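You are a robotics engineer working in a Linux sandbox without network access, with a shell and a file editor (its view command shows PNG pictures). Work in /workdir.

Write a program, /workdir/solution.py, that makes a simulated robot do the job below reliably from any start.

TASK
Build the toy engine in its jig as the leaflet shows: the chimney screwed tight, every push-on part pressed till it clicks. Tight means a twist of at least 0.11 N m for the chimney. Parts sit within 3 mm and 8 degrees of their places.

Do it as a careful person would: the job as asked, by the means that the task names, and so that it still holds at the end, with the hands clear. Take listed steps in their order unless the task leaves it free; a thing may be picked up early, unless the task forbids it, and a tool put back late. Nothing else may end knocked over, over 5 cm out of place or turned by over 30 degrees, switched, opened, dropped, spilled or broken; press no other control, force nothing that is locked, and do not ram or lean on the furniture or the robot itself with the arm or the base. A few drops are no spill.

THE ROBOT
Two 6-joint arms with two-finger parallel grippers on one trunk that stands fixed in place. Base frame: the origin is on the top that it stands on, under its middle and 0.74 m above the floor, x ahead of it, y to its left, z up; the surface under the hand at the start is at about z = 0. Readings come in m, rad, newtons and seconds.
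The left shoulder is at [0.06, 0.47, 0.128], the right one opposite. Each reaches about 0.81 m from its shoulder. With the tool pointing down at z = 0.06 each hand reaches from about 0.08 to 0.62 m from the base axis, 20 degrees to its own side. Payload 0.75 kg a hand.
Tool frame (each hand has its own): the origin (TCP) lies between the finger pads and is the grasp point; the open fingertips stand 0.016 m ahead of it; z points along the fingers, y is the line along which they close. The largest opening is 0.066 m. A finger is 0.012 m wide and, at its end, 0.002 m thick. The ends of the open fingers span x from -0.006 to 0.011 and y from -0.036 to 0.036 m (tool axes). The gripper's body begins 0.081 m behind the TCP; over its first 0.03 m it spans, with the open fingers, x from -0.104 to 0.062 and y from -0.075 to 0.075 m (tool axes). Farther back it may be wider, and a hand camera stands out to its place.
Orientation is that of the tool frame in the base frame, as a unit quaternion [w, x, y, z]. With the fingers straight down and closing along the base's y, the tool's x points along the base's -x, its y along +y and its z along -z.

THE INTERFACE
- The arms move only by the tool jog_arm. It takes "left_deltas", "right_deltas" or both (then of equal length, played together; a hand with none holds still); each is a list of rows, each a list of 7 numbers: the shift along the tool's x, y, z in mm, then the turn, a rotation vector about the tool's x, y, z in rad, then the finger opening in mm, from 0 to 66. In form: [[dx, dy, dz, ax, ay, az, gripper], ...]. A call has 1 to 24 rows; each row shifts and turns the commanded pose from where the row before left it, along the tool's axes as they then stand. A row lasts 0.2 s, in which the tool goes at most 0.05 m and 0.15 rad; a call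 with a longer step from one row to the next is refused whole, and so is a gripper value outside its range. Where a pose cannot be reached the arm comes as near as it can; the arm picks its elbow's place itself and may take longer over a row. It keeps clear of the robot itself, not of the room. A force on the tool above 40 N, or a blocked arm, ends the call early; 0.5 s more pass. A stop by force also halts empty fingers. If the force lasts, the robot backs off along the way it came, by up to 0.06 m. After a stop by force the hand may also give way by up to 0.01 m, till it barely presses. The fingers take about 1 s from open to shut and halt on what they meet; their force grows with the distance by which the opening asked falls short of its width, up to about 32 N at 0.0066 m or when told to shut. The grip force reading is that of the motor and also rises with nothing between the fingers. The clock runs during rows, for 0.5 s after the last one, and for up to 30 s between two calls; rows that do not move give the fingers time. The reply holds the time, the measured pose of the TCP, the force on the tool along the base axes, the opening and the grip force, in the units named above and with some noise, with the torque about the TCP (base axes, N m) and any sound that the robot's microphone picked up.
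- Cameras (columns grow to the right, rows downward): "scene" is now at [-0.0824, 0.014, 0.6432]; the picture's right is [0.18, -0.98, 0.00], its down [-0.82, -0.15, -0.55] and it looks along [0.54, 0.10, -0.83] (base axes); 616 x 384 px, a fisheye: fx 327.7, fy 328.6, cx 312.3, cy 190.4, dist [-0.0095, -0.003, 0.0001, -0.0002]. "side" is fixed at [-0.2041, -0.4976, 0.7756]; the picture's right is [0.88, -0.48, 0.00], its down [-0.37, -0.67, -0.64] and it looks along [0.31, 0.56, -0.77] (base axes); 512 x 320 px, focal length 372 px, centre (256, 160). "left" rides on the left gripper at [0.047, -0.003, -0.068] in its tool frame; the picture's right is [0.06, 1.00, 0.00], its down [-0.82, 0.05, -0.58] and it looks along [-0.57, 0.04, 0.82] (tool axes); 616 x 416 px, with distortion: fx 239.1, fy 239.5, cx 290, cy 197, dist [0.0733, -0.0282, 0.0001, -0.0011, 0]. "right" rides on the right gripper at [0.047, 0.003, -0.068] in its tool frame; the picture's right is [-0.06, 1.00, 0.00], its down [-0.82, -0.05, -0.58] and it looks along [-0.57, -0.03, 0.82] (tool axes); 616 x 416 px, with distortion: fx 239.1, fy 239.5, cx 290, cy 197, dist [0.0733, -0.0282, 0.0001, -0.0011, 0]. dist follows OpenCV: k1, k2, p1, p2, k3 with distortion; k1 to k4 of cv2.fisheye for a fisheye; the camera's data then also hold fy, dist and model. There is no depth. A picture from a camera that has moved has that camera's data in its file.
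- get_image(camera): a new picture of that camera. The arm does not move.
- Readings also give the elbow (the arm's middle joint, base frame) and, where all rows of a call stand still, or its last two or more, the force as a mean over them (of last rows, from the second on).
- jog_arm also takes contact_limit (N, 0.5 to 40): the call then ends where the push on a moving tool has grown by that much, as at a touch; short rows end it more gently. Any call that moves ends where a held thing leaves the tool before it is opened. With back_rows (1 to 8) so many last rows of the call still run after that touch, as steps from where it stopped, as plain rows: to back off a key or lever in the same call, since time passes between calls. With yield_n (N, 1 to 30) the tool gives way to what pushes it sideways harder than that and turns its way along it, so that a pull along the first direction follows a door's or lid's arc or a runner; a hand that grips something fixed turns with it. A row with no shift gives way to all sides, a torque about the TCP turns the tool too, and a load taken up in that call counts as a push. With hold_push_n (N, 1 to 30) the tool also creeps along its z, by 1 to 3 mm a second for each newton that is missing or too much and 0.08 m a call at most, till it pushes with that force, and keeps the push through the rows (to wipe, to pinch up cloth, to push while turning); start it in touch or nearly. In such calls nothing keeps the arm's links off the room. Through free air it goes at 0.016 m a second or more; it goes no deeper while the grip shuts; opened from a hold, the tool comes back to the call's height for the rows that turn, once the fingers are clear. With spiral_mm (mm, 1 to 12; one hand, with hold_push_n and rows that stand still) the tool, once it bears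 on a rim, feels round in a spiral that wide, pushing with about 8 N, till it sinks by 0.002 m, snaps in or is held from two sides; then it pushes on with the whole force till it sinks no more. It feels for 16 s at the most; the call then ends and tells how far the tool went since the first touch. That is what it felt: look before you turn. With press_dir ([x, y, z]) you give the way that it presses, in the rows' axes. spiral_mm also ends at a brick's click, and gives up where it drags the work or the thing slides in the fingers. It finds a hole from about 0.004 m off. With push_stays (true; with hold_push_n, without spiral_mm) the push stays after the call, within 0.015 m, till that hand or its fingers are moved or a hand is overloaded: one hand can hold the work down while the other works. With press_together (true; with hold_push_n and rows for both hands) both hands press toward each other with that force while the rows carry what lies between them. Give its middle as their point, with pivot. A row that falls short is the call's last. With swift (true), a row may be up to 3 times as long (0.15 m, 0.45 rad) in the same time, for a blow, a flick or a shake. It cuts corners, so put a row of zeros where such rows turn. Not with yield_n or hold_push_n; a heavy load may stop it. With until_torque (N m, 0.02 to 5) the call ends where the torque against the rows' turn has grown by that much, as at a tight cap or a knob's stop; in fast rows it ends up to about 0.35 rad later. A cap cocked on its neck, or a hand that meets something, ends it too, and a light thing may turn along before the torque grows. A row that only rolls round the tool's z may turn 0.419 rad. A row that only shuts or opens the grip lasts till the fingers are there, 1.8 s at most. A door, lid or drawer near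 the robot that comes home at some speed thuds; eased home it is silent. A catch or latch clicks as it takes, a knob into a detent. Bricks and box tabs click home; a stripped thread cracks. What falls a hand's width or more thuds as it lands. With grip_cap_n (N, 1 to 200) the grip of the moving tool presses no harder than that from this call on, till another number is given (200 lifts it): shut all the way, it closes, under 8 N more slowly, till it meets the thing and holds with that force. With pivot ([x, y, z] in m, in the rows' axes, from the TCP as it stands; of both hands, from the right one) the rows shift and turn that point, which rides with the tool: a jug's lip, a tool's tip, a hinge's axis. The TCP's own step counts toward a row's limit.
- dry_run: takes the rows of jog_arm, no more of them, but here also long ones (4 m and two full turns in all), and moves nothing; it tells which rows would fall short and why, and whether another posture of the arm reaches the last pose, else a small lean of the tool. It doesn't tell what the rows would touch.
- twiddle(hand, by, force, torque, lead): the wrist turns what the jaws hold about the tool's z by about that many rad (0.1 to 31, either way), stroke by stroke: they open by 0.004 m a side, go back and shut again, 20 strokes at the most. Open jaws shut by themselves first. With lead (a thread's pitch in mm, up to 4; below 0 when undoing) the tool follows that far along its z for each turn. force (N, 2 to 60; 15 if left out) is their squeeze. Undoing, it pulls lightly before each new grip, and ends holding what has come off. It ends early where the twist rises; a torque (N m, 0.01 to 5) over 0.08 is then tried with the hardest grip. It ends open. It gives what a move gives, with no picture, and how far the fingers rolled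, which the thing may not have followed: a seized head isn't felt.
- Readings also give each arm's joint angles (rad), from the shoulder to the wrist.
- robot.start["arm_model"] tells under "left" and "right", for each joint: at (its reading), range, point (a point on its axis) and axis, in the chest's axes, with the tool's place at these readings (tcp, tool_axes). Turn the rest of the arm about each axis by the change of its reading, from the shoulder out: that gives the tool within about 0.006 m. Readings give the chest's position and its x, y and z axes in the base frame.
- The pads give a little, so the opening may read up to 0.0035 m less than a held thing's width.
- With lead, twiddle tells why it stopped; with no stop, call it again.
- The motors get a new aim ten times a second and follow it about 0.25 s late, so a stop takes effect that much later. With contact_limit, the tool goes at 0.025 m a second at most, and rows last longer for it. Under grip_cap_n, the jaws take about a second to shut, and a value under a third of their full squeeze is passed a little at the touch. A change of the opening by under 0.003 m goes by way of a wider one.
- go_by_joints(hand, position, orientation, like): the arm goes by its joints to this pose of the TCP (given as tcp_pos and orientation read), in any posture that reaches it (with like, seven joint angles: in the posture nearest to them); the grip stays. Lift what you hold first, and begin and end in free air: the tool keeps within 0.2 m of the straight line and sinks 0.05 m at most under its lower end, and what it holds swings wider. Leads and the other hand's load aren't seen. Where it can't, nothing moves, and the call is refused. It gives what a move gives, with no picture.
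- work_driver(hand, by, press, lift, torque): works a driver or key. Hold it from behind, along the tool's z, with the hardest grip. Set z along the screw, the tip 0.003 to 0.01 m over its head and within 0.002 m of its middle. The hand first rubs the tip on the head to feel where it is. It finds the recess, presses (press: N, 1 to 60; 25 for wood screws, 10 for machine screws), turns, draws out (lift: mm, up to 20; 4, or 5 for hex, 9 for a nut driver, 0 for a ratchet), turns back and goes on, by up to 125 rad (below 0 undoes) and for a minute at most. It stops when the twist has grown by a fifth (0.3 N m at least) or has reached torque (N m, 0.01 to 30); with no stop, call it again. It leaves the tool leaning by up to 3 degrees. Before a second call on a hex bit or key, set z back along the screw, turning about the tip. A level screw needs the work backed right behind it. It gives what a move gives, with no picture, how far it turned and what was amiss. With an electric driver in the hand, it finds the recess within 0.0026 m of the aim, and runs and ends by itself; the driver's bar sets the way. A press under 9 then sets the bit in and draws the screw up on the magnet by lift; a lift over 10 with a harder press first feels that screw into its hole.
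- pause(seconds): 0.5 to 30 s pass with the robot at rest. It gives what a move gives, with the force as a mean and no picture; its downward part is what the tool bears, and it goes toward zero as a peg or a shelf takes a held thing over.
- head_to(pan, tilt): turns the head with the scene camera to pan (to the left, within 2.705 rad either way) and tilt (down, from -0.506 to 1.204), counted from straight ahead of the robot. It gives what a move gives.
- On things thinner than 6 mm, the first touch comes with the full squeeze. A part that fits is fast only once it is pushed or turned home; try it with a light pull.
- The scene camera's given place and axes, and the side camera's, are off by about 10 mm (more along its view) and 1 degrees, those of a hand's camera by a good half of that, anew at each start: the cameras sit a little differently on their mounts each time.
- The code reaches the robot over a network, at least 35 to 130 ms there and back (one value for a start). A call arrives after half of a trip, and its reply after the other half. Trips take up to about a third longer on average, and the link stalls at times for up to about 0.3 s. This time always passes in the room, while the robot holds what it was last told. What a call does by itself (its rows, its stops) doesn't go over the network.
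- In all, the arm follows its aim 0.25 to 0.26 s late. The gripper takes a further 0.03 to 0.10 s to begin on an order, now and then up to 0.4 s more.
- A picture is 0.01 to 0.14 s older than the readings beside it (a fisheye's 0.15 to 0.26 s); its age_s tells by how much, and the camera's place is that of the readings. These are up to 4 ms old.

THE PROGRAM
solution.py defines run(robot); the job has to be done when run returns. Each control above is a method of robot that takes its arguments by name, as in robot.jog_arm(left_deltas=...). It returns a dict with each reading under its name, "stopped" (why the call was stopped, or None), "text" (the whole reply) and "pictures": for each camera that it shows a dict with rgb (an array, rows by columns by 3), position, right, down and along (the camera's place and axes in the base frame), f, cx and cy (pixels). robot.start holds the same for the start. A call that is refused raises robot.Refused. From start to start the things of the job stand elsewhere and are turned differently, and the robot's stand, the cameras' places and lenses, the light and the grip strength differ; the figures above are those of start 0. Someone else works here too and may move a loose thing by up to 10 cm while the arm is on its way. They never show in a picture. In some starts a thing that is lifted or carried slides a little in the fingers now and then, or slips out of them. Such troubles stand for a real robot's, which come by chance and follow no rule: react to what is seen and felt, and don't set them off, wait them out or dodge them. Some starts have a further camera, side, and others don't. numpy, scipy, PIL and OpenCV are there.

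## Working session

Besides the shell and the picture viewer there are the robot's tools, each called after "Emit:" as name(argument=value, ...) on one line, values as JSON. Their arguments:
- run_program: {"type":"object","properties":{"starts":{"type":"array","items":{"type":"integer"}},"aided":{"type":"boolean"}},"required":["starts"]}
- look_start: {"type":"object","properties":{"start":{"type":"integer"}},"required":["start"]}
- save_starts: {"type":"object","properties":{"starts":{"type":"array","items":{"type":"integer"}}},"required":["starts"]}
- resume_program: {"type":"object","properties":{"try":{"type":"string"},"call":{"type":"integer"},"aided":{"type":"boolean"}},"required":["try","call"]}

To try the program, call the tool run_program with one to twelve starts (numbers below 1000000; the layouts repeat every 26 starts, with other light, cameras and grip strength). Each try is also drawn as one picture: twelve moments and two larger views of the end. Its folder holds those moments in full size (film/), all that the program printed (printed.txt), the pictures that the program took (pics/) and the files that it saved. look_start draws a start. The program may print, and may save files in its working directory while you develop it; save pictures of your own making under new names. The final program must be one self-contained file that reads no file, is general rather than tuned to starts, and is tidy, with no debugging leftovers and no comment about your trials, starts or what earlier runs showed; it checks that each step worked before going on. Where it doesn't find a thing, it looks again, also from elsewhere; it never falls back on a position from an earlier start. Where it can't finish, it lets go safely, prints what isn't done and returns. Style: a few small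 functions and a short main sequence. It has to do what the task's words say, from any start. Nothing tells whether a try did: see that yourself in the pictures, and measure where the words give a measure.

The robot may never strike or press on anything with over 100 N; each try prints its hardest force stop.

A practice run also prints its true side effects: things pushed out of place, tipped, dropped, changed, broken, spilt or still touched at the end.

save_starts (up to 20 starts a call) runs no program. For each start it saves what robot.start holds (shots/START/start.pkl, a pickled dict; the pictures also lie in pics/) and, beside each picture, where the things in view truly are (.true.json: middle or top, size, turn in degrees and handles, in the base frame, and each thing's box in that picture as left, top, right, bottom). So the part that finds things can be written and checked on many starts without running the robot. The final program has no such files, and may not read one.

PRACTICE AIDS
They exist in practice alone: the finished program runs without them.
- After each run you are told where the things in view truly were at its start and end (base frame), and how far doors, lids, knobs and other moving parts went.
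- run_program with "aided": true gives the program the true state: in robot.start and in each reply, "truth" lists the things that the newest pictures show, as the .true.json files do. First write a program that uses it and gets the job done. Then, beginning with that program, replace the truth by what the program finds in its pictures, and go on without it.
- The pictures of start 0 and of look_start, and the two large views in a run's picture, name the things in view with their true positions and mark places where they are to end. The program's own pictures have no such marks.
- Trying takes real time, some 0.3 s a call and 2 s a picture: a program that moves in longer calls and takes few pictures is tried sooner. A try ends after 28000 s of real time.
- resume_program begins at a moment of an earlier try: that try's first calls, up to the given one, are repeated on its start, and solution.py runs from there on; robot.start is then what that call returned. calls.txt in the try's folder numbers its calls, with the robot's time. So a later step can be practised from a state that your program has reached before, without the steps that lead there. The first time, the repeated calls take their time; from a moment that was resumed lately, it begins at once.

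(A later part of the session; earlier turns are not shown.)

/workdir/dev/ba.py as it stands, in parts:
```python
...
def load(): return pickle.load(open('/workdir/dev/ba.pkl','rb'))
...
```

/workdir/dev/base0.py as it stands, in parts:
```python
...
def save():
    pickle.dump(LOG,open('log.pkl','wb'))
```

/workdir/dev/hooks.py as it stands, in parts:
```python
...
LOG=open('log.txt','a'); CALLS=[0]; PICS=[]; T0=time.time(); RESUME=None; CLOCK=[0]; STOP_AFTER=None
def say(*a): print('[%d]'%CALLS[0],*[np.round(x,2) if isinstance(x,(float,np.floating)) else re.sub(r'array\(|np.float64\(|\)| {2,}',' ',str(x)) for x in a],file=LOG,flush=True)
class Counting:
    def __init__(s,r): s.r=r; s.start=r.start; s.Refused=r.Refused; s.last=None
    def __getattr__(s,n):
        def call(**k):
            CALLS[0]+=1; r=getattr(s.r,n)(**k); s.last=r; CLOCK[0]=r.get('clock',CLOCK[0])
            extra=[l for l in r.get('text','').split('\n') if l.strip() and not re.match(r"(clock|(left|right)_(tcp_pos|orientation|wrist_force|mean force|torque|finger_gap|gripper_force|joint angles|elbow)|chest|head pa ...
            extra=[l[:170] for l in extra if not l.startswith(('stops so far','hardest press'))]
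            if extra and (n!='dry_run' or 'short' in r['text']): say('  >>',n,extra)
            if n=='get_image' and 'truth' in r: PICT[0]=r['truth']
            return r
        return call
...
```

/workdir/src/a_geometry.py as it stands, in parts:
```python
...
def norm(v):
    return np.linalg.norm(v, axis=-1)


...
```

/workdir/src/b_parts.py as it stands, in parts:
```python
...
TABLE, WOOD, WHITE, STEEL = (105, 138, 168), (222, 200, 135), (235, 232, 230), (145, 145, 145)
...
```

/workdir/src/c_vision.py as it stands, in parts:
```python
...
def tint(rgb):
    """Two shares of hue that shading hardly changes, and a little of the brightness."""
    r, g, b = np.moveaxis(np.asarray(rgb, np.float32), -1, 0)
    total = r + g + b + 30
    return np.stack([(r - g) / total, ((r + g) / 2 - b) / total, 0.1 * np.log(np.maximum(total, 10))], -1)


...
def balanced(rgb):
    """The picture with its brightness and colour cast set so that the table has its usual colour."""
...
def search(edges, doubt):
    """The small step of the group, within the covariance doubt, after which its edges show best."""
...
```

```bash
cd /workdir; cat > dev/cast1.py <<'E'
exec(open('/workdir/dev/load.py').read())
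from PIL import Image
rows=[]
fs=sorted(glob.glob('/workdir/runs/*/pics/000_*.png'))+sorted(glob.glob('/workdir/shots/*/pics/*.png'))
seen=set()
for f in fs:
    m=re.search(r'start(\d+)/pics/000_(\w+)\.png',f) or re.search(r'shots/(\d+)/pics/\d+_(\w+)\.png',f)
    if not m or m[2]=='side' or (m[1],m[2]) in seen: continue
    seen.add((m[1],m[2]))
    rgb=np.array(Image.open(f).convert('RGB')).astype(np.float32)
    out=balanced(rgb); g=(out.sum((0,1))/rgb.sum((0,1)))
    few=out[::4,::4]
    share=(norm((tint(few)-tint(TABLE))[...,:2])<0.03).mean()
    rows.append((m[2],share,int(m[1]),g,tint(np.array(TABLE)/g)-tint(TABLE)))
for cam in ('scene','left','right'):
    R=sorted([r for r in rows if r[0]==cam],key=lambda r:r[1])
    print(cam,len(R))
    for r in R[:6]: print('  ',r[1].round(2),r[2],r[3],np.round(r[4]*100,1))
    A=np.array([r[4] for r in R]); print('  range',np.percentile(A*100,[0,2,50,98,100],axis=0).T)
print(TABLE)
E
python dev/cast1.py; sed -n 1,60p src/b_parts.py
```

```text
# ---------------------------------------------------------------- the things (x to the engine's front, z up)

TABLE, WOOD, WHITE, STEEL = (105, 138, 168), (222, 200, 135), (235, 232, 230), (145, 145, 145)
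GREY, BLACK, DARK, SHADED = (115, 115, 115), (55, 55, 58), (30, 30, 30), (100, 80, 20)
RED, GREEN, BLUE, YELLOW, BRASS = (215, 55, 55), (55, 145, 70), (35, 70, 150), (235, 190, 50), (190, 150, 50)


def bevelled(colour, x, y, z, bevel):
    """A box with all its edges cut off."""
    corners = box(colour, x, y, z)[1]
    inward = bevel * np.sign(corners.mean(0) - corners)
    return colour, np.vstack([corners + inward * (1 - axis) for axis in np.eye(3)])


def hole(colour, radius):
    """How a hole in a part's underside looks."""
    return lathe(colour, 2, (0, 0), (radius, -0.02), (radius, 1), sides=16)


def jig():
    def wall(inner, outer):
        return [(inner, 5.3), (outer, 5.3), (outer, 30.7), (inner + 1.9, 30.7), (inner, 27.1)]
    return [box(WOOD, (-109.7, 109.7), (-41.7, 41.7), (0, 5.3)), box(WOOD, (-85.6, 85.6), (-18.7, 18.7), (5.3, 21.4)),
            prism(RED, 2, [(96.5, -9.1), (96.5, 9.1), (107.7, 0)], (5.3, 5.4)),
            prism(WOOD, 1, wall(85.6, 94), (-27, 27)), *mirrored(1, prism(WOOD, 1, wall(85.6, 94) * np.array([-1, 1]), (5, 27))),
            *mirrored(0, *mirrored(1, prism(WOOD, 0, wall(20.6, 27), (72, 85.6)),
                                   lathe(STEEL, 2, (101.9, 34), (3.6, 5.3), (3.6, 5.9), sides=16)))]


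def rack():
    return [box(WOOD, (-84.7, 84.7), (-33.8, 33.8), (0, 4.2)),
            *mirrored(0, lathe(STEEL, 2, (77.9, 0), (3.6, 4.2), (3.6, 5), sides=16))]


def chassis():
    ends = [-82.6, *[axle + side for axle in (-40, 4, 48) for side in (-2.5, 2.5)], 82.6]
    flanks = [prism(GREY, 1, [(a, 5), (b, 5), (b, 14.9), (b - 2.6 * (b < 82), 19.9), (a + 2.6 * (a > -82), 19.9), (a, 14.9)],
                    (17.6, 20)) for a, b in zip(ends[::2], ends[1::2])]
    return [box(GREY, (-85, 82.6), (-20, 20), (0, 2.4)), box(GREY, (-85, -82.6), (-20, 20), (2.4, 19.9)),
            box(RED, (82.6, 85), (-20, 20), (0, 19.9)), box(GREY, (-98, -95), (-3, 3), (4.8, 10.8)),
            box(GREY, (-80, -54), (-10, 10), (2.4, 8.3)), box(GREY, (-53.5, -51.8), (-9, 9), (2.4, 12.5)),
            box(GREY, (-82.5, -80.6), (-9, 9), (2.4, 15.9)), box(GREY, (-25.4, -23.7), (-6.5, 6.5), (2.4, 23)),
            box(RED, (30.3, 31.7), (-6.5, 6.5), (22, 23)), box(BLACK, (30.3, 31.7), (-6.5, 6.5), (2.4, 22)),
            box(BRASS, (28.4, 30.3), (-3.5, 3.5), (13.9, 20.5)),
            *[box(GREY, x, (-7.5, 7.5), (2.4, 10.8)) for x in ((-18.6, -12.2), (18.1, 24.5))],
            *[box(GREY, x, (-10.5, 10.5), (2.4, 12.3)) for x in ((52.3, 53.8), (77.6, 79.1))],
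            *mirrored(1, *flanks, box(GREY, (-82.6, 82.6), (17.6, 20), (2.4, 5)),
                      box(GREY, (-80, -74.5), (10.6, 12.6), (2.4, 17.5)), box(GREY, (56.7, 74.7), (11.9, 13.4), (2.4, 12.3)),
                      *[box(GREY, x, (7.6, 9.8), (2.4, 19.6)) for x in ((-18.6, -12.2), (18.1, 24.5))])]


def wheelset(colour):
    return [lathe(STEEL, 1, (0, 0), (2, -21.3), (2, 21.3), sides=12),
            *mirrored(1, lathe(colour, 1, (0, 0), (17.3, 22.5), (17.3, 28.4)), lathe(colour, 1, (0, 0), (18.9, 21.3), (18.9, 22.5)))]


def motor():
    outline = [(a * y, 7.5 + b * z) for y, z in ((9.6, 2.3), (6.5, 7.4)) for a in (-1, 1) for b in (-1, 1)]Traceback (most recent call last):
  File "/workdir/dev/cast1.py", line 7, in <module>
    m=re.search(r'start(\d+)/pics/000_(\w+)\.png',f) or re.search(r'shots/(\d+)/pics/\d+_(\w+)\.png',f)
      ^^
NameError: name 're' is not defined. Did you forget to import 're'?
```

```bash
cd /workdir; grep -v dry_run runs/061_start26009/log.txt | grep -E 'CHECKPOINT|TROUBLE|END|heard|explain|lead|anchor|FOUND' | sed -e 's/np.float64//g' -e 's/array//g' | cut -c1-260 | head -90
```

```text
[6] anchor 0.67 [ -0.28 1.45 -22.79 0.08 0.12 0.09]
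[8] anchor 0.67 [ -0.28 1.52 -22.78 0.09 0.12 0.09]
[10] anchor 0.66 [ -0.28 1.53 -22.68 0.09 0.12 0.09]
[64] anchor 0.67 [ 5.45 -1.91 -20.46 0.33 0.73 0.4 ]
[66] anchor 0.67 [ 5.41 -1.92 -20.39 0.32 0.74 0.41]
[68] anchor 0.67 [ 5.37 -1.91 -20.45 0.33 0.74 0.4 ]
[70] anchor 0.66 [ 5.46 -1.95 -20.34 0.32 0.73 0.4 ]
[70] CHECKPOINT before chassis real 142 cpu 25 sim 88
[74] explain 0.34 [( 0.37 ,  [0., 1., 0., 0., 0., 1.]  , ( 0.12 ,  [42., 2., 0., 0., 0., 1.]  , ( 0.12 ,  [ -65., -1., 0., -0., -0., -179.]  ]
[104] CHECKPOINT before geared wheelset real 236 cpu 30 sim 147
[146] CHECKPOINT before wheelset real 322 cpu 33 sim 202
[183] CHECKPOINT before wheelset real 397 cpu 36 sim 251
[223] CHECKPOINT before motor real 473 cpu 39 sim 303
[227] explain 0.25 [( 0.26 ,  [-1., -1., 0., 0., 0., -3.]  , ( 0.02 ,  [-16., -14., 0., -0., -0., -90.]  , ( 0.02 ,  [-18., 14., 0., 0., 0., 58.]  ]
[262] CHECKPOINT before weight real 547 cpu 43 sim 353
[266] explain 0.35 [( 0.41 ,  [-1., -1., 0., 0., 0., 2.]  , ( 0.4 ,  [-1., -1., 0., 0., 0., 1.]  , ( 0.36 ,  [-1., -1., 0., 0., 0., 90.]  ]
[299] CHECKPOINT before cell real 620 cpu 48 sim 404
[303] explain 0.35 [( 0.36 ,  [-3., 1., 0., 0., 0., 7.]  , ( 0.16 ,  [-5., 1., 0., 0., 0., 7.]  , ( 0.12 ,  [-0., 0., 0., 0., 0., 7.]  ]
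[327]  >> jog_arm ['heard: snap']
[333] CHECKPOINT before footplate real 686 cpu 52 sim 453
[338] explain 0.51 [( 0.55 ,  [-1., -1., 0., 0., 0., 0.]  , ( 0.34 ,  [40., -1., 0., 0., 0., 0.]  , ( 0.23 ,  [91., -1., 0., 0., 0., 0.]  ]
[364]  >> jog_arm ['heard: snap']
[370] CHECKPOINT before boiler real 754 cpu 57 sim 507
[374] explain 0.2 [( 0.22 ,  [ 1., 2., 0., 0., 0., -4.]  , ( 0.02 ,  [ 12., -23., 0., 0., 0., 53.]  , ( 0.02 ,  [ 20., 26., 0., 0., 0., -70.]  ]
[384] TROUBLE boiler stopped in row 10 (right hand : the held thing left the tool; the commanded pose is now the measured one [ 206.93 -53.97 139.76 124.91 -127.55 1.25] 0.1
[395] explain 0.01 [( 0.02 ,  [-104., 37., 44., -111., -29., -111.]  , ( 0.01 ,  [ -76., 55., 31., 79., -111., -38.]  , ( 0.01 ,  [ 88., 26., 44., -81., -61., -81.]  ]
[402] anchor 0.63 [ 5.23 -4.95 -19.69 0.11 0.77 0.3 ]
[402] lead 0.08 [ 214.41 -181.07 44. 92.34 50.83 -92.34]
[408] explain 0.02 [( 0.04 ,  [ -0., -13., 2., -0., -65., -168.]  , ( 0.04 ,  [ 0., -8., 35., -133., 0., 0.]  , ( 0.03 ,  [ 0., -2., 32., 92., 0., -0.]  ]
[412] anchor 0.66 [ 6.48 -4.92 -19.83 -0. 0.71 0.43]
[414] anchor 0.66 [ 4.07 -6.5 -18.44 -0.08 0.72 0.44]
[416] anchor 0.7 [ 4.42 -6.77 -17.49 -0.15 0.78 0.42]
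[418] anchor 0.71 [ 4.58 -1.73 -20.46 -0.07 0.62 -0.03]
[420] anchor 0.65 [-0.44 -1.48 -7.04 -0.22 0.46 0.33]
[438] TROUBLE boiler it is not to be seen [ 290.14 -44.38 178.86 126.41 -127.74 -0.14] 65.9
[449] explain 0.0 [( 0.02 ,  [-118., 65., 26., 77., 78., 52.]  , ( 0.02 ,  [-68., 27., 0., 0., 0., -39.]  , ( 0.01 ,  [-99., 27., 46., 35., 36., -10.]  ]
[456] anchor 0.66 [ 5.24 -4.73 -19.83 0.09 0.76 0.16]
[456] lead 0.07 [ 200.83 -217.9 44. -80.49 -61.28 -80.49]
[462] explain 0.09 [( 0.05 ,  [ 0., -14., 7., -0., 91., 156.]  , ( 0.05 ,  [ -0., -16., 37., -137., 0., -0.]  , ( 0.03 ,  [ 0., 19., 18., 0., 137., -117.]  ]
[466] anchor 0.66 [ 6.33 -5.11 -20.1 0.02 0.71 0.48]
[468] anchor 0.67 [ 3.89 -6. -18.14 -0.08 0.73 0.55]
[470] anchor 0.71 [ 4.41 -6.98 -17.58 -0.16 0.79 0.44]
[472] anchor 0.71 [ 4.83 -1.26 -20.57 -0.03 0.6 -0.02]
[474] anchor 0.63 [ 0.5 -0.75 -8.18 -0.14 0.45 0.4 ]
[492] TROUBLE boiler it is not to be seen [ 289.45 -44.69 180.14 126.58 -127.57 -0.31] 65.9
[503] explain 0.0 [( 0.02 ,  [-78., 47., 0., 0., 0., -64.]  , ( 0.01 ,  [ -64., 62., 30., 85., -100., -56.]  , ( 0.01 ,  [-97., 53., 20., 19., 64., -24.]  ]
[510] anchor 0.65 [ 6.45 -4.1 -19.87 0.17 0.66 0.22]
[510] lead 0.07 [ 188.55 -210.12 44. -106.82 -34.44 -106.82]
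[516] explain 0.06 [( 0.06 ,  [ 0., 24., 26., 103., 0., 0.]  , ( 0.05 ,  [ 0., -2., 1., 0., 34., 177.]  , ( 0.03 ,  [ -0., 15., 31., -0., 165., -72.]  ]
[520] anchor 0.66 [ 6.58 -5. -20.63 0.04 0.7 0.52]
[522] anchor 0.67 [ 4.27 -6.1 -18.34 -0.08 0.72 0.54]
[524] anchor 0.69 [ 5.18 -6.64 -17.82 -0.13 0.73 0.46]
[526] anchor 0.7 [ 4.16 -1.52 -20.84 -0.03 0.64 -0. ]
[528] anchor 0.65 [-0.05 -0.91 -7.32 -0.13 0.39 0.26]
[546] TROUBLE boiler it is not to be seen [ 290.33 -43.77 179.07 126.85 -127.46 -0.13] 65.9
[557] explain 0.0 [( 0.02 ,  [-96., 58., 29., 22., 46., -28.]  , ( 0.02 ,  [-80., 45., 0., 0., 0., -61.]  , ( 0.02 ,  [-87., 42., 48., 44., 71., -36.]  ]
[564] anchor 0.63 [ 5.87 -2.91 -19.52 0.3 0.7 0.14]
[564] lead 0.07 [ 200.21 -218.57 44. -51.49 78.91 51.49]
[570] explain 0.08 [( 0.05 ,  [ 0., 15., 5., 52., -0., -0.]  , ( 0.05 ,  [ 0., 18., 38., 0., -169., 62.]  , ( 0.02 ,  [14., 32., 6., 31., 18., 90.]  ]
[574] anchor 0.68 [ 6.7 -4.73 -19.86 0.04 0.72 0.5 ]
[576] anchor 0.67 [ 4.15 -6.27 -18.65 -0.07 0.73 0.49]
[578] anchor 0.69 [ 4.28 -6.72 -18.26 -0.11 0.79 0.42]
[580] anchor 0.72 [ 4.7 -0.89 -20.58 0.01 0.64 -0.01]
[582] anchor 0.63 [ 0.45 -0.86 -7.97 -0.14 0.44 0.37]
[600] TROUBLE boiler it is not to be seen [ 288.44 -43.8 178.8 126.87 -127.44 -0.67] 65.9
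[611] explain 0.0 [( 0.02 ,  [-77., 46., 0., 0., 0., -64.]  , ( 0.01 ,  [-86., 52., 44., 39., 84., -39.]  , ( 0.01 ,  [ 120., 39., 23., -101., -52., 67.]  ]
[618] anchor 0.67 [ 4.46 -4.59 -19.18 0.12 0.83 0.46]
[618] lead 0.07 [ 199.07 -217.58 44. -81.86 -60.18 -81.86]
[624] explain 0.09 [( 0.05 ,  [ 0., -13., 7., 0., 88., 157.]  , ( 0.05 ,  [ 0., -17., 36., -129., -0., -0.]  , ( 0.03 ,  [ 0., 18., 12., -0., 124., -130.]  ]
[628] anchor 0.67 [ 6.2 -5.26 -20.06 -0.02 0.73 0.47]
[630] anchor 0.65 [ 4.29 -6.69 -18.2 -0.1 0.68 0.42]
[632] anchor 0.7 [ 4.77 -6.86 -18.06 -0.13 0.77 0.46]
[634] anchor 0.7 [ 4.39 -1.84 -20.66 -0.07 0.62 -0.01]
[636] anchor 0.65 [-0.53 -1.9 -7.36 -0.24 0.49 0.31]
[654] TROUBLE boiler it is not to be seen [ 287.96 -44.28 179.07 -127.15 127.33 0.32] 65.9
[665] explain 0.0 [( 0.02 ,  [-87., 52., 44., 37., 84., -37.]  , ( 0.02 ,  [-67., 30., 1., 7., -22., -49.]  , ( 0.02 ,  [ -99., 40., 44., -110., -30., -110.]  ]
[672] anchor 0.68 [ 4.44 -4.52 -18.71 0.14 0.82 0.53]
[672] lead 0.07 [ 186.77 -209.12 44. -107.03 -34.16 -107.03]
[678] explain 0.06 [( 0.05 ,  [ -0., -19., 30., -110., -0., -0.]  , ( 0.05 ,  [ 0., -0., 2., -0., 34., 177.]  , ( 0.03 ,  [ -0., 21., 26., -0., 160., -83.]  ]
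[682] anchor 0.68 [ 6.85 -4.32 -19.95 0.07 0.71 0.51]
[684] anchor 0.66 [ 4.53 -6.67 -17.99 -0.12 0.69 0.52]
[686] anchor 0.67 [ 4.09 -6.73 -17.98 -0.14 0.84 0.48]
[688] anchor 0.7 [ 4.18 -1.57 -20.66 -0.02 0.67 0.03]
[690] anchor 0.65 [-0.58 -1.74 -7.89 -0.21 0.5 0.3 ]
[708] TROUBLE boiler it is not to be seen [ 289.25 -44.6 179.42 127.03 -127.26 -0.49] 65.9
[719] explain 0.0 [( 0.02 ,  [111., 41., 44., -9., -90., -9.]  , ( 0.02 ,  [ -98., 38., 44., -108., -33., -108.]  , ( 0.02 ,  [-79., 46., 0., 0., 0., -61.]  ]
[726] anchor 0.62 [ 6.02 -3.75 -19.17 0.24 0.69 0.24]
[726] lead 0.08 [ 198.34 -217.35 44. -85.4 -57.22 -85.4 ]
[732] explain 0.09 [( 0.05 ,  [ 0., -13., 5., 0., 82., 160.]  , ( 0.04 ,  [ -0., -23., 23., -95., -0., -0.]  , ( 0.03 ,  [ 0., 16., 14., 0., 133., -121.]  ]
[736] anchor 0.67 [ 6.41 -4.79 -20.37 0.05 0.73 0.52]
```

```bash
cd /workdir; sed -i 's/^from PIL import Image/from PIL import Image; import re/' dev/cast1.py; python dev/cast1.py; sed -n 60,189p src/b_parts.py
```

```text
scene 72
   0.0 26019 [1. 1. 1.] [0. 0. 0.]
   0.25 1 [1.17 1.2  1.24] [ 0.7  1.5 -1.7]
   0.27 19 [0.94 0.97 1.02] [0.8 2.3 0.2]
   0.27 26002 [1.22 1.18 1.12] [-0.6 -2.1 -1.4]
   0.27 26015 [0.99 1.01 1.08] [ 0.5  2.4 -0.3]
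   0.27 192 [1.12 1.16 1.24] [ 0.9  3.  -1.5]
  range [[-0.61 -0.5   0.87  2.92  3.63]
 [-2.12 -0.46  2.28  4.97  5.83]
 [-3.08 -3.04 -1.06  1.16  1.41]]
left 72
   0.0 52007 [1. 1. 1.] [0. 0. 0.]
   0.08 26012 [1.35 1.44 1.51] [ 1.8  2.9 -3.4]
   0.09 146 [0.61 0.67 0.75] [1.9 4.9 3.6]
   0.1 224 [0.7  0.74 0.8 ] [1.4 3.3 2.7]
   0.14 302 [0.65 0.7  0.73] [1.8 2.1 3.4]
   0.14 16 [0.66 0.72 0.78] [2.  4.1 3. ]
  range [[-1.12 -0.57  1.23  2.67  2.78]
 [-4.64 -1.23  2.39  4.88  4.96]
 [-5.09 -3.48 -1.55  3.5   3.96]]
right 72
   0.0 16 [1. 1. 1.] [0. 0. 0.]
   0.0 250 [1. 1. 1.] [0. 0. 0.]
   0.0 354 [1. 1. 1.] [0. 0. 0.]
   0.0 302 [1. 1. 1.] [0. 0. 0.]
   0.0 380 [1. 1. 1.] [0. 0. 0.]
   0.0 328 [1. 1. 1.] [0. 0. 0.]
  range [[-0.66 -0.52  0.94  2.89  3.22]
 [-1.65 -0.56  2.47  5.52  5.86]
 [-2.87 -2.74 -0.4   1.14  1.16]]
(105, 138, 168)
    outline = [(a * y, 7.5 + b * z) for y, z in ((9.6, 2.3), (6.5, 7.4)) for a in (-1, 1) for b in (-1, 1)]
    return [prism(RED, 0, outline, (-23, -18.8)), prism(STEEL, 0, outline, (-18.8, 1.6)),
            lathe(WHITE, 0, (0, 7.5), (2.6, 9.5), (2.6, 24), sides=16), *mirrored(1, box(BRASS, (-23, -20), (2.5, 4.7), (14, 15)))]


def footplate():
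    def pad(back, front, half):
        return RED, np.vstack([box(RED, (back + d, front - d), (d - half, half - d), [z])[1] for z, d in ((16.6, 0), (21.9, 1.4))])
    return [box(RED, (-84.8, 84.8), (-28.9, 28.9), (14.6, 16.6)), *mirrored(1, box(RED, (-84.8, 84.8), (17.8, 20), (4.5, 14.6))),
            *mirrored(0, *mirrored(1, box(RED, (77, 82), (14, 17), (0, 4.5)))),
            pad(-81.2, -64.1, 19.8), pad(-54.7, -23.1, 21.7), lathe(RED, 2, (55.8, 0), (3.2, 16.6), (3.2, 58), sides=16),
            lathe(STEEL, 2, (55.8, 0), (2.9, 58), (2.9, 68.5), sides=16),
            lathe(RED, 2, (-2, 0), (2.4, 16.6), (2.4, 23.8), sides=16), lathe(RED, 2, (78.3, 0), (2.1, 16.6), (2.1, 21.7), sides=16)]


def boiler():
    return [lathe(GREEN, 0, (0, 22.8), (18, -44), (18, 17.5)), lathe(BLACK, 0, (0, 22.8), (18, 17.5), (18, 43.3)),
            box(GREEN, (-44, 43), (-11.7, 11.7), (0, 10.3)),
            *[lathe(BRASS, 0, (0, 22.8), (18.2, x - 1), (18.2, x + 1)) for x in (-39.1, -20.2, 8.7)],
            lathe(GREEN, 2, (-7.2, 0), (9.5, 30), (9.5, 41.8)), lathe(GREEN, 2, (-7.2, 0), (2.7, 41.8), (2.7, 48.7), sides=16),
            lathe(BLACK, 2, (28.7, 0), (9.8, 30), (9.8, 41.8)), lathe(DARK, 2, (28.7, 0), (3.7, 41), (3.7, 41.82), sides=16),
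            lathe(GREY, 0, (0, 22.8), (13.5, 43), (13.5, 44))]


def cab():
    return [*[wall for z in ((0, 22.7), (37, 43.8)) for wall in (*mirrored(0, box(BLUE, (16.6, 19), (-25, 25), z)),
                                                                 *mirrored(1, box(BLUE, (-16.6, 16.6), (22.6, 25), z)))],
            *mirrored(0, *mirrored(1, box(BLUE, (16.6, 19), (17.1, 25), (22.7, 37)), box(BLUE, (12.1, 16.6), (22.6, 25), (22.7, 37))))]


def roof():
    arch = [(27.5 * s, 14.3 - 5.7 * s * s) for s in np.linspace(-1, 1, 11)]
    return [prism(WHITE, 0, [(-27.5, 6.3), (27.5, 6.3), *arch], (-20.5, 20.5)), box(WHITE, (-15, 15), (-20.5, 20.5), (0, 6.3))]


def post():
    pole = np.vstack([lathe(GREY, 2, (x, 0), (21, z), sides=16)[1] for x, z in ((0, 90), (-80, 420))])
    return [lathe(GREY, 2, (0, 0), (54, 0), (54, 50), sides=16), lathe(GREY, 2, (0, 0), (31, 50), (31, 100), sides=16), (GREY, pole)]


def finger():
    tip, root = box(DARK, (-2.8, 7.3), (0.1, 1.3), [16])[1], box(DARK, (-12.4, 18.3), (0.1, 26), [-40])[1]
    return [(DARK, np.vstack([tip, root])), box(DARK, (-14, 19), (0, 60), (-65, -38))]


SHAPES = {name: Shape(solids) for name, solids in {
    'jig': jig(), 'rack': rack(), 'chassis': chassis(), 'motor': motor(), 'footplate': footplate(), 'boiler': boiler(),
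    'cab': cab(), 'roof': roof(), 'wheelset': wheelset(RED),
    'geared wheelset': [*wheelset(BLACK), lathe(WHITE, 1, (0, 0), (5.1, -2.9), (5.1, 2.9), sides=16)],
    'weight': [bevelled(STEEL, (-11, 11), (-11, 11), (0, 22), 0.5)],
    'cell': [lathe(GREEN, 0, (0, 7), (7, -25), (7, 13)), lathe(STEEL, 0, (0, 7), (7, 13), (7, 23.8))],
    'chimney': [lathe(BLACK, 2, (0, 0), (9.3, 0), (9.3, 2), (7.6, 4)), lathe(BLACK, 2, (0, 0), (7.6, 4), (7.6, 15)), hole(DARK, 3),
                lathe(BLACK, 2, (0, 0), (7.6, 15), (11.5, 22), (11.5, 28.9)), lathe(DARK, 2, (0, 0), (8, 28), (8, 28.92))],
    'dome': [lathe(YELLOW, 2, (0, 0), (9.4, 0), (9.4, 10.8), (8, 14.9), (5, 17.2), (0.5, 18)), hole(SHADED, 3.1)],
    'headlamp': [bevelled(WHITE, (-5.4, 5.4), (-7.2, 7.2), (0, 18), 0.4), lathe(YELLOW, 0, (0, 11.2), (4.3, 5.2), (4.3, 6.3), sides=16),
                 hole(STEEL, 2.5)],
    'bunker': [*mirrored(0, box(YELLOW, (9.1, 11.4), (-23, 23), (0, 23.7))), box(DARK, (-9.1, 9.1), (-20.6, 20.6), (16, 21.2)),
               *mirrored(1, box(YELLOW, (-9.1, 9.1), (20.6, 23), (0, 23.7)))],
    'leaflet': [prism(WHITE, 0, [(-96.5, 0), (37.5, 265), (96.5, 0)], (-210, 210))],
    'post': post(), 'pole': post()[1:],
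    'shoulder': [lathe(DARK, 2, (0, 0), (88, 0), (80, 115), (65, 180), sides=16), lathe(DARK, 2, (0, 0), (113, 0), (113, 4), sides=16)],
    'finger': finger(), 'other finger': mirrored(1, *finger())[2:]}.items()}


def alone(name, T=np.eye(4)):
    return [(SHAPES[name], T)]


def placed(group, T):
    return [(shape, T @ inside) for shape, inside in group]


def fingers(gap_mm):
    return alone('finger', flat(0, gap_mm / 2)) + alone('other finger', flat(0, -gap_mm / 2))


# The leaflet's steps. seat: the part's place (x, z) in the chassis; hold: where upright fingertips lie on it (x, z);
# entry: how high over its seat it may first touch; hover: how high it is lined up;
# leans: by how many degrees the hand may lean to the front as it puts the part on, the best first.
Part = namedtuple('Part', 'name seat hold width entry hover leans clicks', defaults=(False,))
BED, DECK, RACK = 21.4, 32, 26
WORKS = [Part('chassis', (0, 0), (-6, 4), 40, 10, 25, (0, 10, 20, 28, -10)),
         Part('geared wheelset', (-40, 7.7), (0, 3), 57, 31, 46, (0,)),
         Part('wheelset', (4, 7.7), (0, 3), 57, 31, 46, (0,)),
         Part('wheelset', (48, 7.7), (0, 3), 57, 31, 46, (0,)),
         Part('motor', (-56.5, 8.3), (-9, 4.5), 19.5, 10, 28, (0, 12)),
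         Part('weight', (65.7, 2.4), (0, 13), 22, 11, 34, (0, -12)),
         Part('cell', (2.8, 10.8), (0, 3.5), 14, 13, 28, (0, 10, 18), True)]
BODY = [Part('footplate', (0, DECK - 16.6), (-13, 11), 58, 7, 22, (0, 10, 20, -8), True),
        Part('boiler', (27.1, DECK), (21, 15), 36, 53, 64, (0, 10)),
        Part('chimney', (55.8, DECK + 41.8), (0, 8), 20, 11, 24, (0,)),
        Part('dome', (19.9, DECK + 41.8), (0, 2.5), 19, 8, 22, (0,), True),
        Part('headlamp', (78.3, DECK), (4.9, 3), 14, 7, 30, (20,), True),
        Part('bunker', (-72.6, DECK), (0, 6), 46, 7, 22, (12, 20, -6), True),
        Part('cab', (-38.9, DECK), (0, 20), 50, 7, 50, (6, 16), True),
        Part('roof', (-38.9, DECK + 38.4), (0, 3.5), 55, 7, 22, (6, 16), True)]
SLOTS = dict(zip(WORKS[1:4], (0, -52, 52)))


def middle_of(name):
    corners = SHAPES[name].corners
    return (corners.min(0) + corners.max(0)) / 2


def size_of(name):
    return norm(SHAPES[name].corners - middle_of(name)).max()


@cache
def twins(name):
    """The turns that bring a part onto itself."""
    spin = np.arange(0, 360, 6)[:, None] * DEG
    turns = {'cell': spin * X, 'chimney': spin * Z, 'dome': spin * Z,
             'weight': Rotation.create_group('O').as_rotvec()}.get(name, spin[::60] * Z)
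    if 'wheelset' in name:
        turns = np.vstack([spin * Y, np.pi * (np.cos(spin / 2) * X + np.sin(spin / 2) * Z)])
    if name in ('bunker', 'cab', 'roof'):
        turns = spin[::30] * Z
    return np.array([pose(middle_of(name), turn) @ pose(-middle_of(name)) for turn in turns])


@cache
def rests(name):
    """The poses in which a part can lie on the table at the origin, the upright one first."""
    ups = {'chassis': [Y, -Y, -Z], 'geared wheelset': [Y], 'wheelset': [Y], 'motor': [-Z, X, Y + 0.3 * Z, -Y + 0.3 * Z],
           'footplate': [Y - Z / 2, -Y - Z / 2, X / 3 - Z], 'boiler': [X, -X, *[side * Y + z * Z for side in (1, -1) for z in (-0.6, 0.3)]],
           'chimney': [Y + Z / 10, -Z], 'dome': [Y, -Z], 'headlamp': [X, -X, Y, -Y, -Z], 'bunker': [X, Y, -Z],
           'cab': [X, Y, -Z], 'roof': [-Z]}.get(name, [])
    turns = [pose(turn=Rotation.align_vectors([Z], [up])[0].as_rotvec()) for up in [Z, *ups]]
    return [pose(-carry(T, middle_of(name)) * (1, 1, 0) - carry(T, SHAPES[name].corners)[:, 2].min() * Z) @ T for T in turns]
```

```bash
cd /workdir; ls runs/061_start26009/pics | grep png | awk -F_ '$1>=372 && $1<=465' | tr '\n' ' '; cat dev/show.py; python - <<'E'
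from PIL import Image
import glob
d='/workdir/runs/061_start26009/pics/'
fs=[f for f in sorted(glob.glob(d+'*.png')) if int(f.split('/')[-1][:3]) in (375,403,406,409,460,463)]
print(fs)
W=Image.new('RGB',(616*2,416*3))
for i,f in enumerate(fs): W.paste(Image.open(f),(616*(i%2),416*(i//2)))
W.save('/workdir/pics/t.png')
E
```

```text
377_right.png 380_right.png 385_right.png 390_right.png 392_right.png 398_right.png 415_right.png 418_right.png 423_right.png 434_right.png 437_right.png 440_right.png 445_scene.png 448_right.png 451_right.png 455_scene.png 457_scene.png 459_scene.png 461_scene.png 463_scene.png # usage: show.py run call[,call..] [scale] [x0,x1,y0,y1] [cols]  -> pics/t.png
exec(open('/workdir/dev/load.py').read())
V=views(sys.argv[1])
if len(sys.argv)<3:
    for v in V: print(v['call'],[(f['group'][0][0],round(float(f['quality']),2)) for f in v['fits']])
    sys.exit()
s=float(sys.argv[3]) if len(sys.argv)>3 else 2; crop=[int(x) for x in sys.argv[4].split(',')] if len(sys.argv)>4 else [130,470,20,300]; ims=[]
for c in sys.argv[2].split(','):
    raw=c.endswith('r'); v=[v for v in V if v['call']==int(c.rstrip('r'))][-1]; im=overlay(View(v['pic']),[],s,None,.75).copy()
    for f in v['fits']*(not raw):
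        e=Edges(View(v['pic']),unpack(f['group']),f['pose'],unpack(f['others']))
        if len(e.points): o,cl=e.match(1.0); f['pixels'],f['hits']=e.pixels,cl*np.exp(-.5*o**2)
        if f['pixels'] is not None:
            for p,h in zip(f['pixels'],f['hits']):
                q=((p+.5)*s-.5).round().astype(int); cv2.rectangle(im,tuple(q),tuple(q+(s>1.9)),(0,255,0) if h>.3 else (255,0,255),-1)
    x0,x1,y0,y1=(np.array(crop)*s).astype(int); t=np.zeros((y1-y0,x1-x0,3),np.uint8); im=im[y0:y1,x0:x1]; t[:im.shape[0],:im.shape[1]]=im
    ims.append(lab(t,c+' '+' '.join('%.2f'%f['quality'] for f in v['fits'][-3:])))
sheet(ims,'/workdir/pics/t.png',int(sys.argv[5]) if len(sys.argv)>5 else min(2,len(ims)))
['/workdir/runs/061_start26009/pics/463_scene.png']
```

View /workdir/pics/t.png

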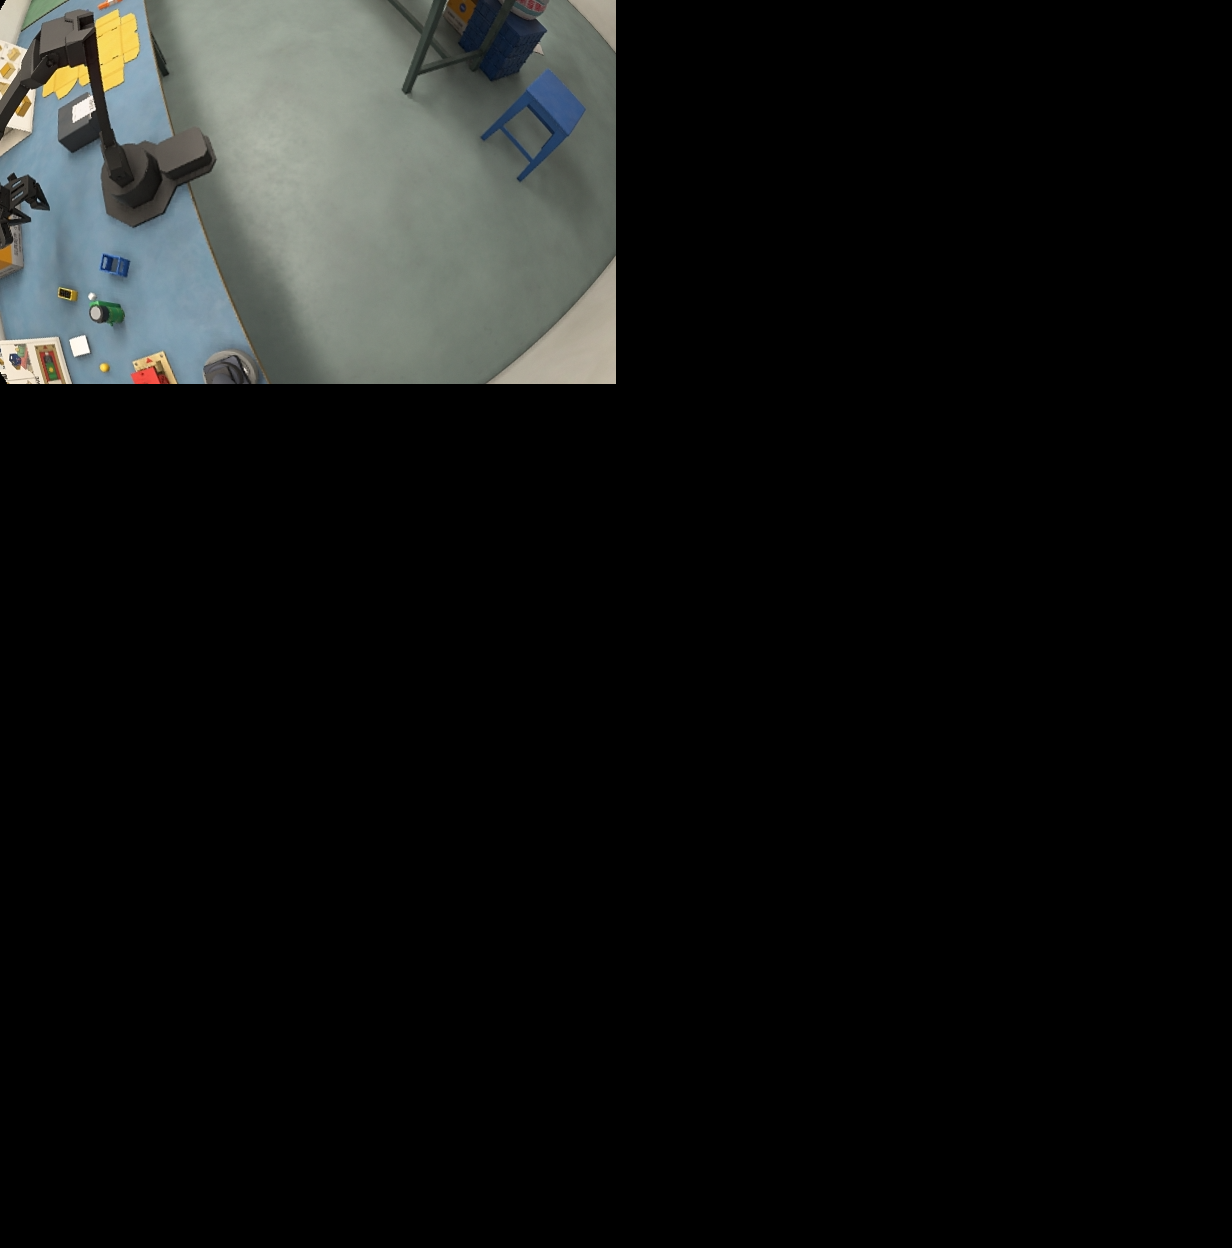

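```bash
cd /workdir; python dev/show.py 061_start26009 | awk '$1>=374 && $1<=465' | cut -c1-60 | tr '\n' ';'; python dev/show.py 061_start26009 374r,402r,405r,408r,459r,462r 1 0,616,0,416 2
```

```text
374 [('boiler', 0.68), ('boiler', 0.1), ('boiler', 0.05), (';377 [('boiler', 0.65)];382 [('boiler', 0.68)];392 [('boiler', 0.03), ('boiler', 0.0), ('boiler', 0.03), (';395 [('boiler', 0.0), ('boiler', 0.0), ('boiler', 0.14), ('b;398 [('boiler', 0.03), ('boiler', 0.09), ('boiler', 0.02), (;402 [('jig', 0.63), ('boiler', 0.21), ('boiler', 0.13), ('bo;405 [('boiler', 0.09), ('boiler', 0.03), ('boiler', 0.0), (';408 [('boiler', 0.02), ('boiler', 0.1), ('boiler', 0.1), ('b;412 [('jig', 0.66), ('boiler', 0.2), ('boiler', 0.13), ('boi;414 [('jig', 0.66), ('boiler', 0.21), ('boiler', 0.1), ('boi;416 [('jig', 0.7), ('boiler', 0.18), ('boiler', 0.09), ('boi;418 [('jig', 0.71), ('boiler', 0.13), ('boiler', 0.21), ('bo;420 [('jig', 0.65), ('boiler', 0.2), ('boiler', 0.11), ('boi;423 [('boiler', 0.02), ('boiler', 0.06), ('boiler', 0.0), (';426 [('boiler', 0.05), ('boiler', 0.0), ('boiler', 0.01), (';429 [('boiler', 0.0), ('boiler', 0.0), ('boiler', 0.0), ('bo;432 [('boiler', 0.13), ('boiler', 0.03), ('boiler', 0.05), (;435 [('boiler', 0.0), ('boiler', 0.0), ('boiler', 0.0), ('bo;438 [('boiler', 0.02), ('boiler', 0.03), ('boiler', 0.03), (;446 [('boiler', 0.0), ('boiler', 0.0), ('boiler', 0.03), ('b;449 [('boiler', 0.07), ('boiler', 0.02), ('boiler', 0.0), (';452 [('boiler', 0.0), ('boiler', 0.0), ('boiler', 0.0), ('bo;456 [('jig', 0.66), ('boiler', 0.2), ('boiler', 0.18), ('boi;459 [('boiler', 0.05), ('boiler', 0.03), ('boiler', 0.08), (;462 [('boiler', 0.04), ('boiler', 0.1), ('boiler', 0.05), (';
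```

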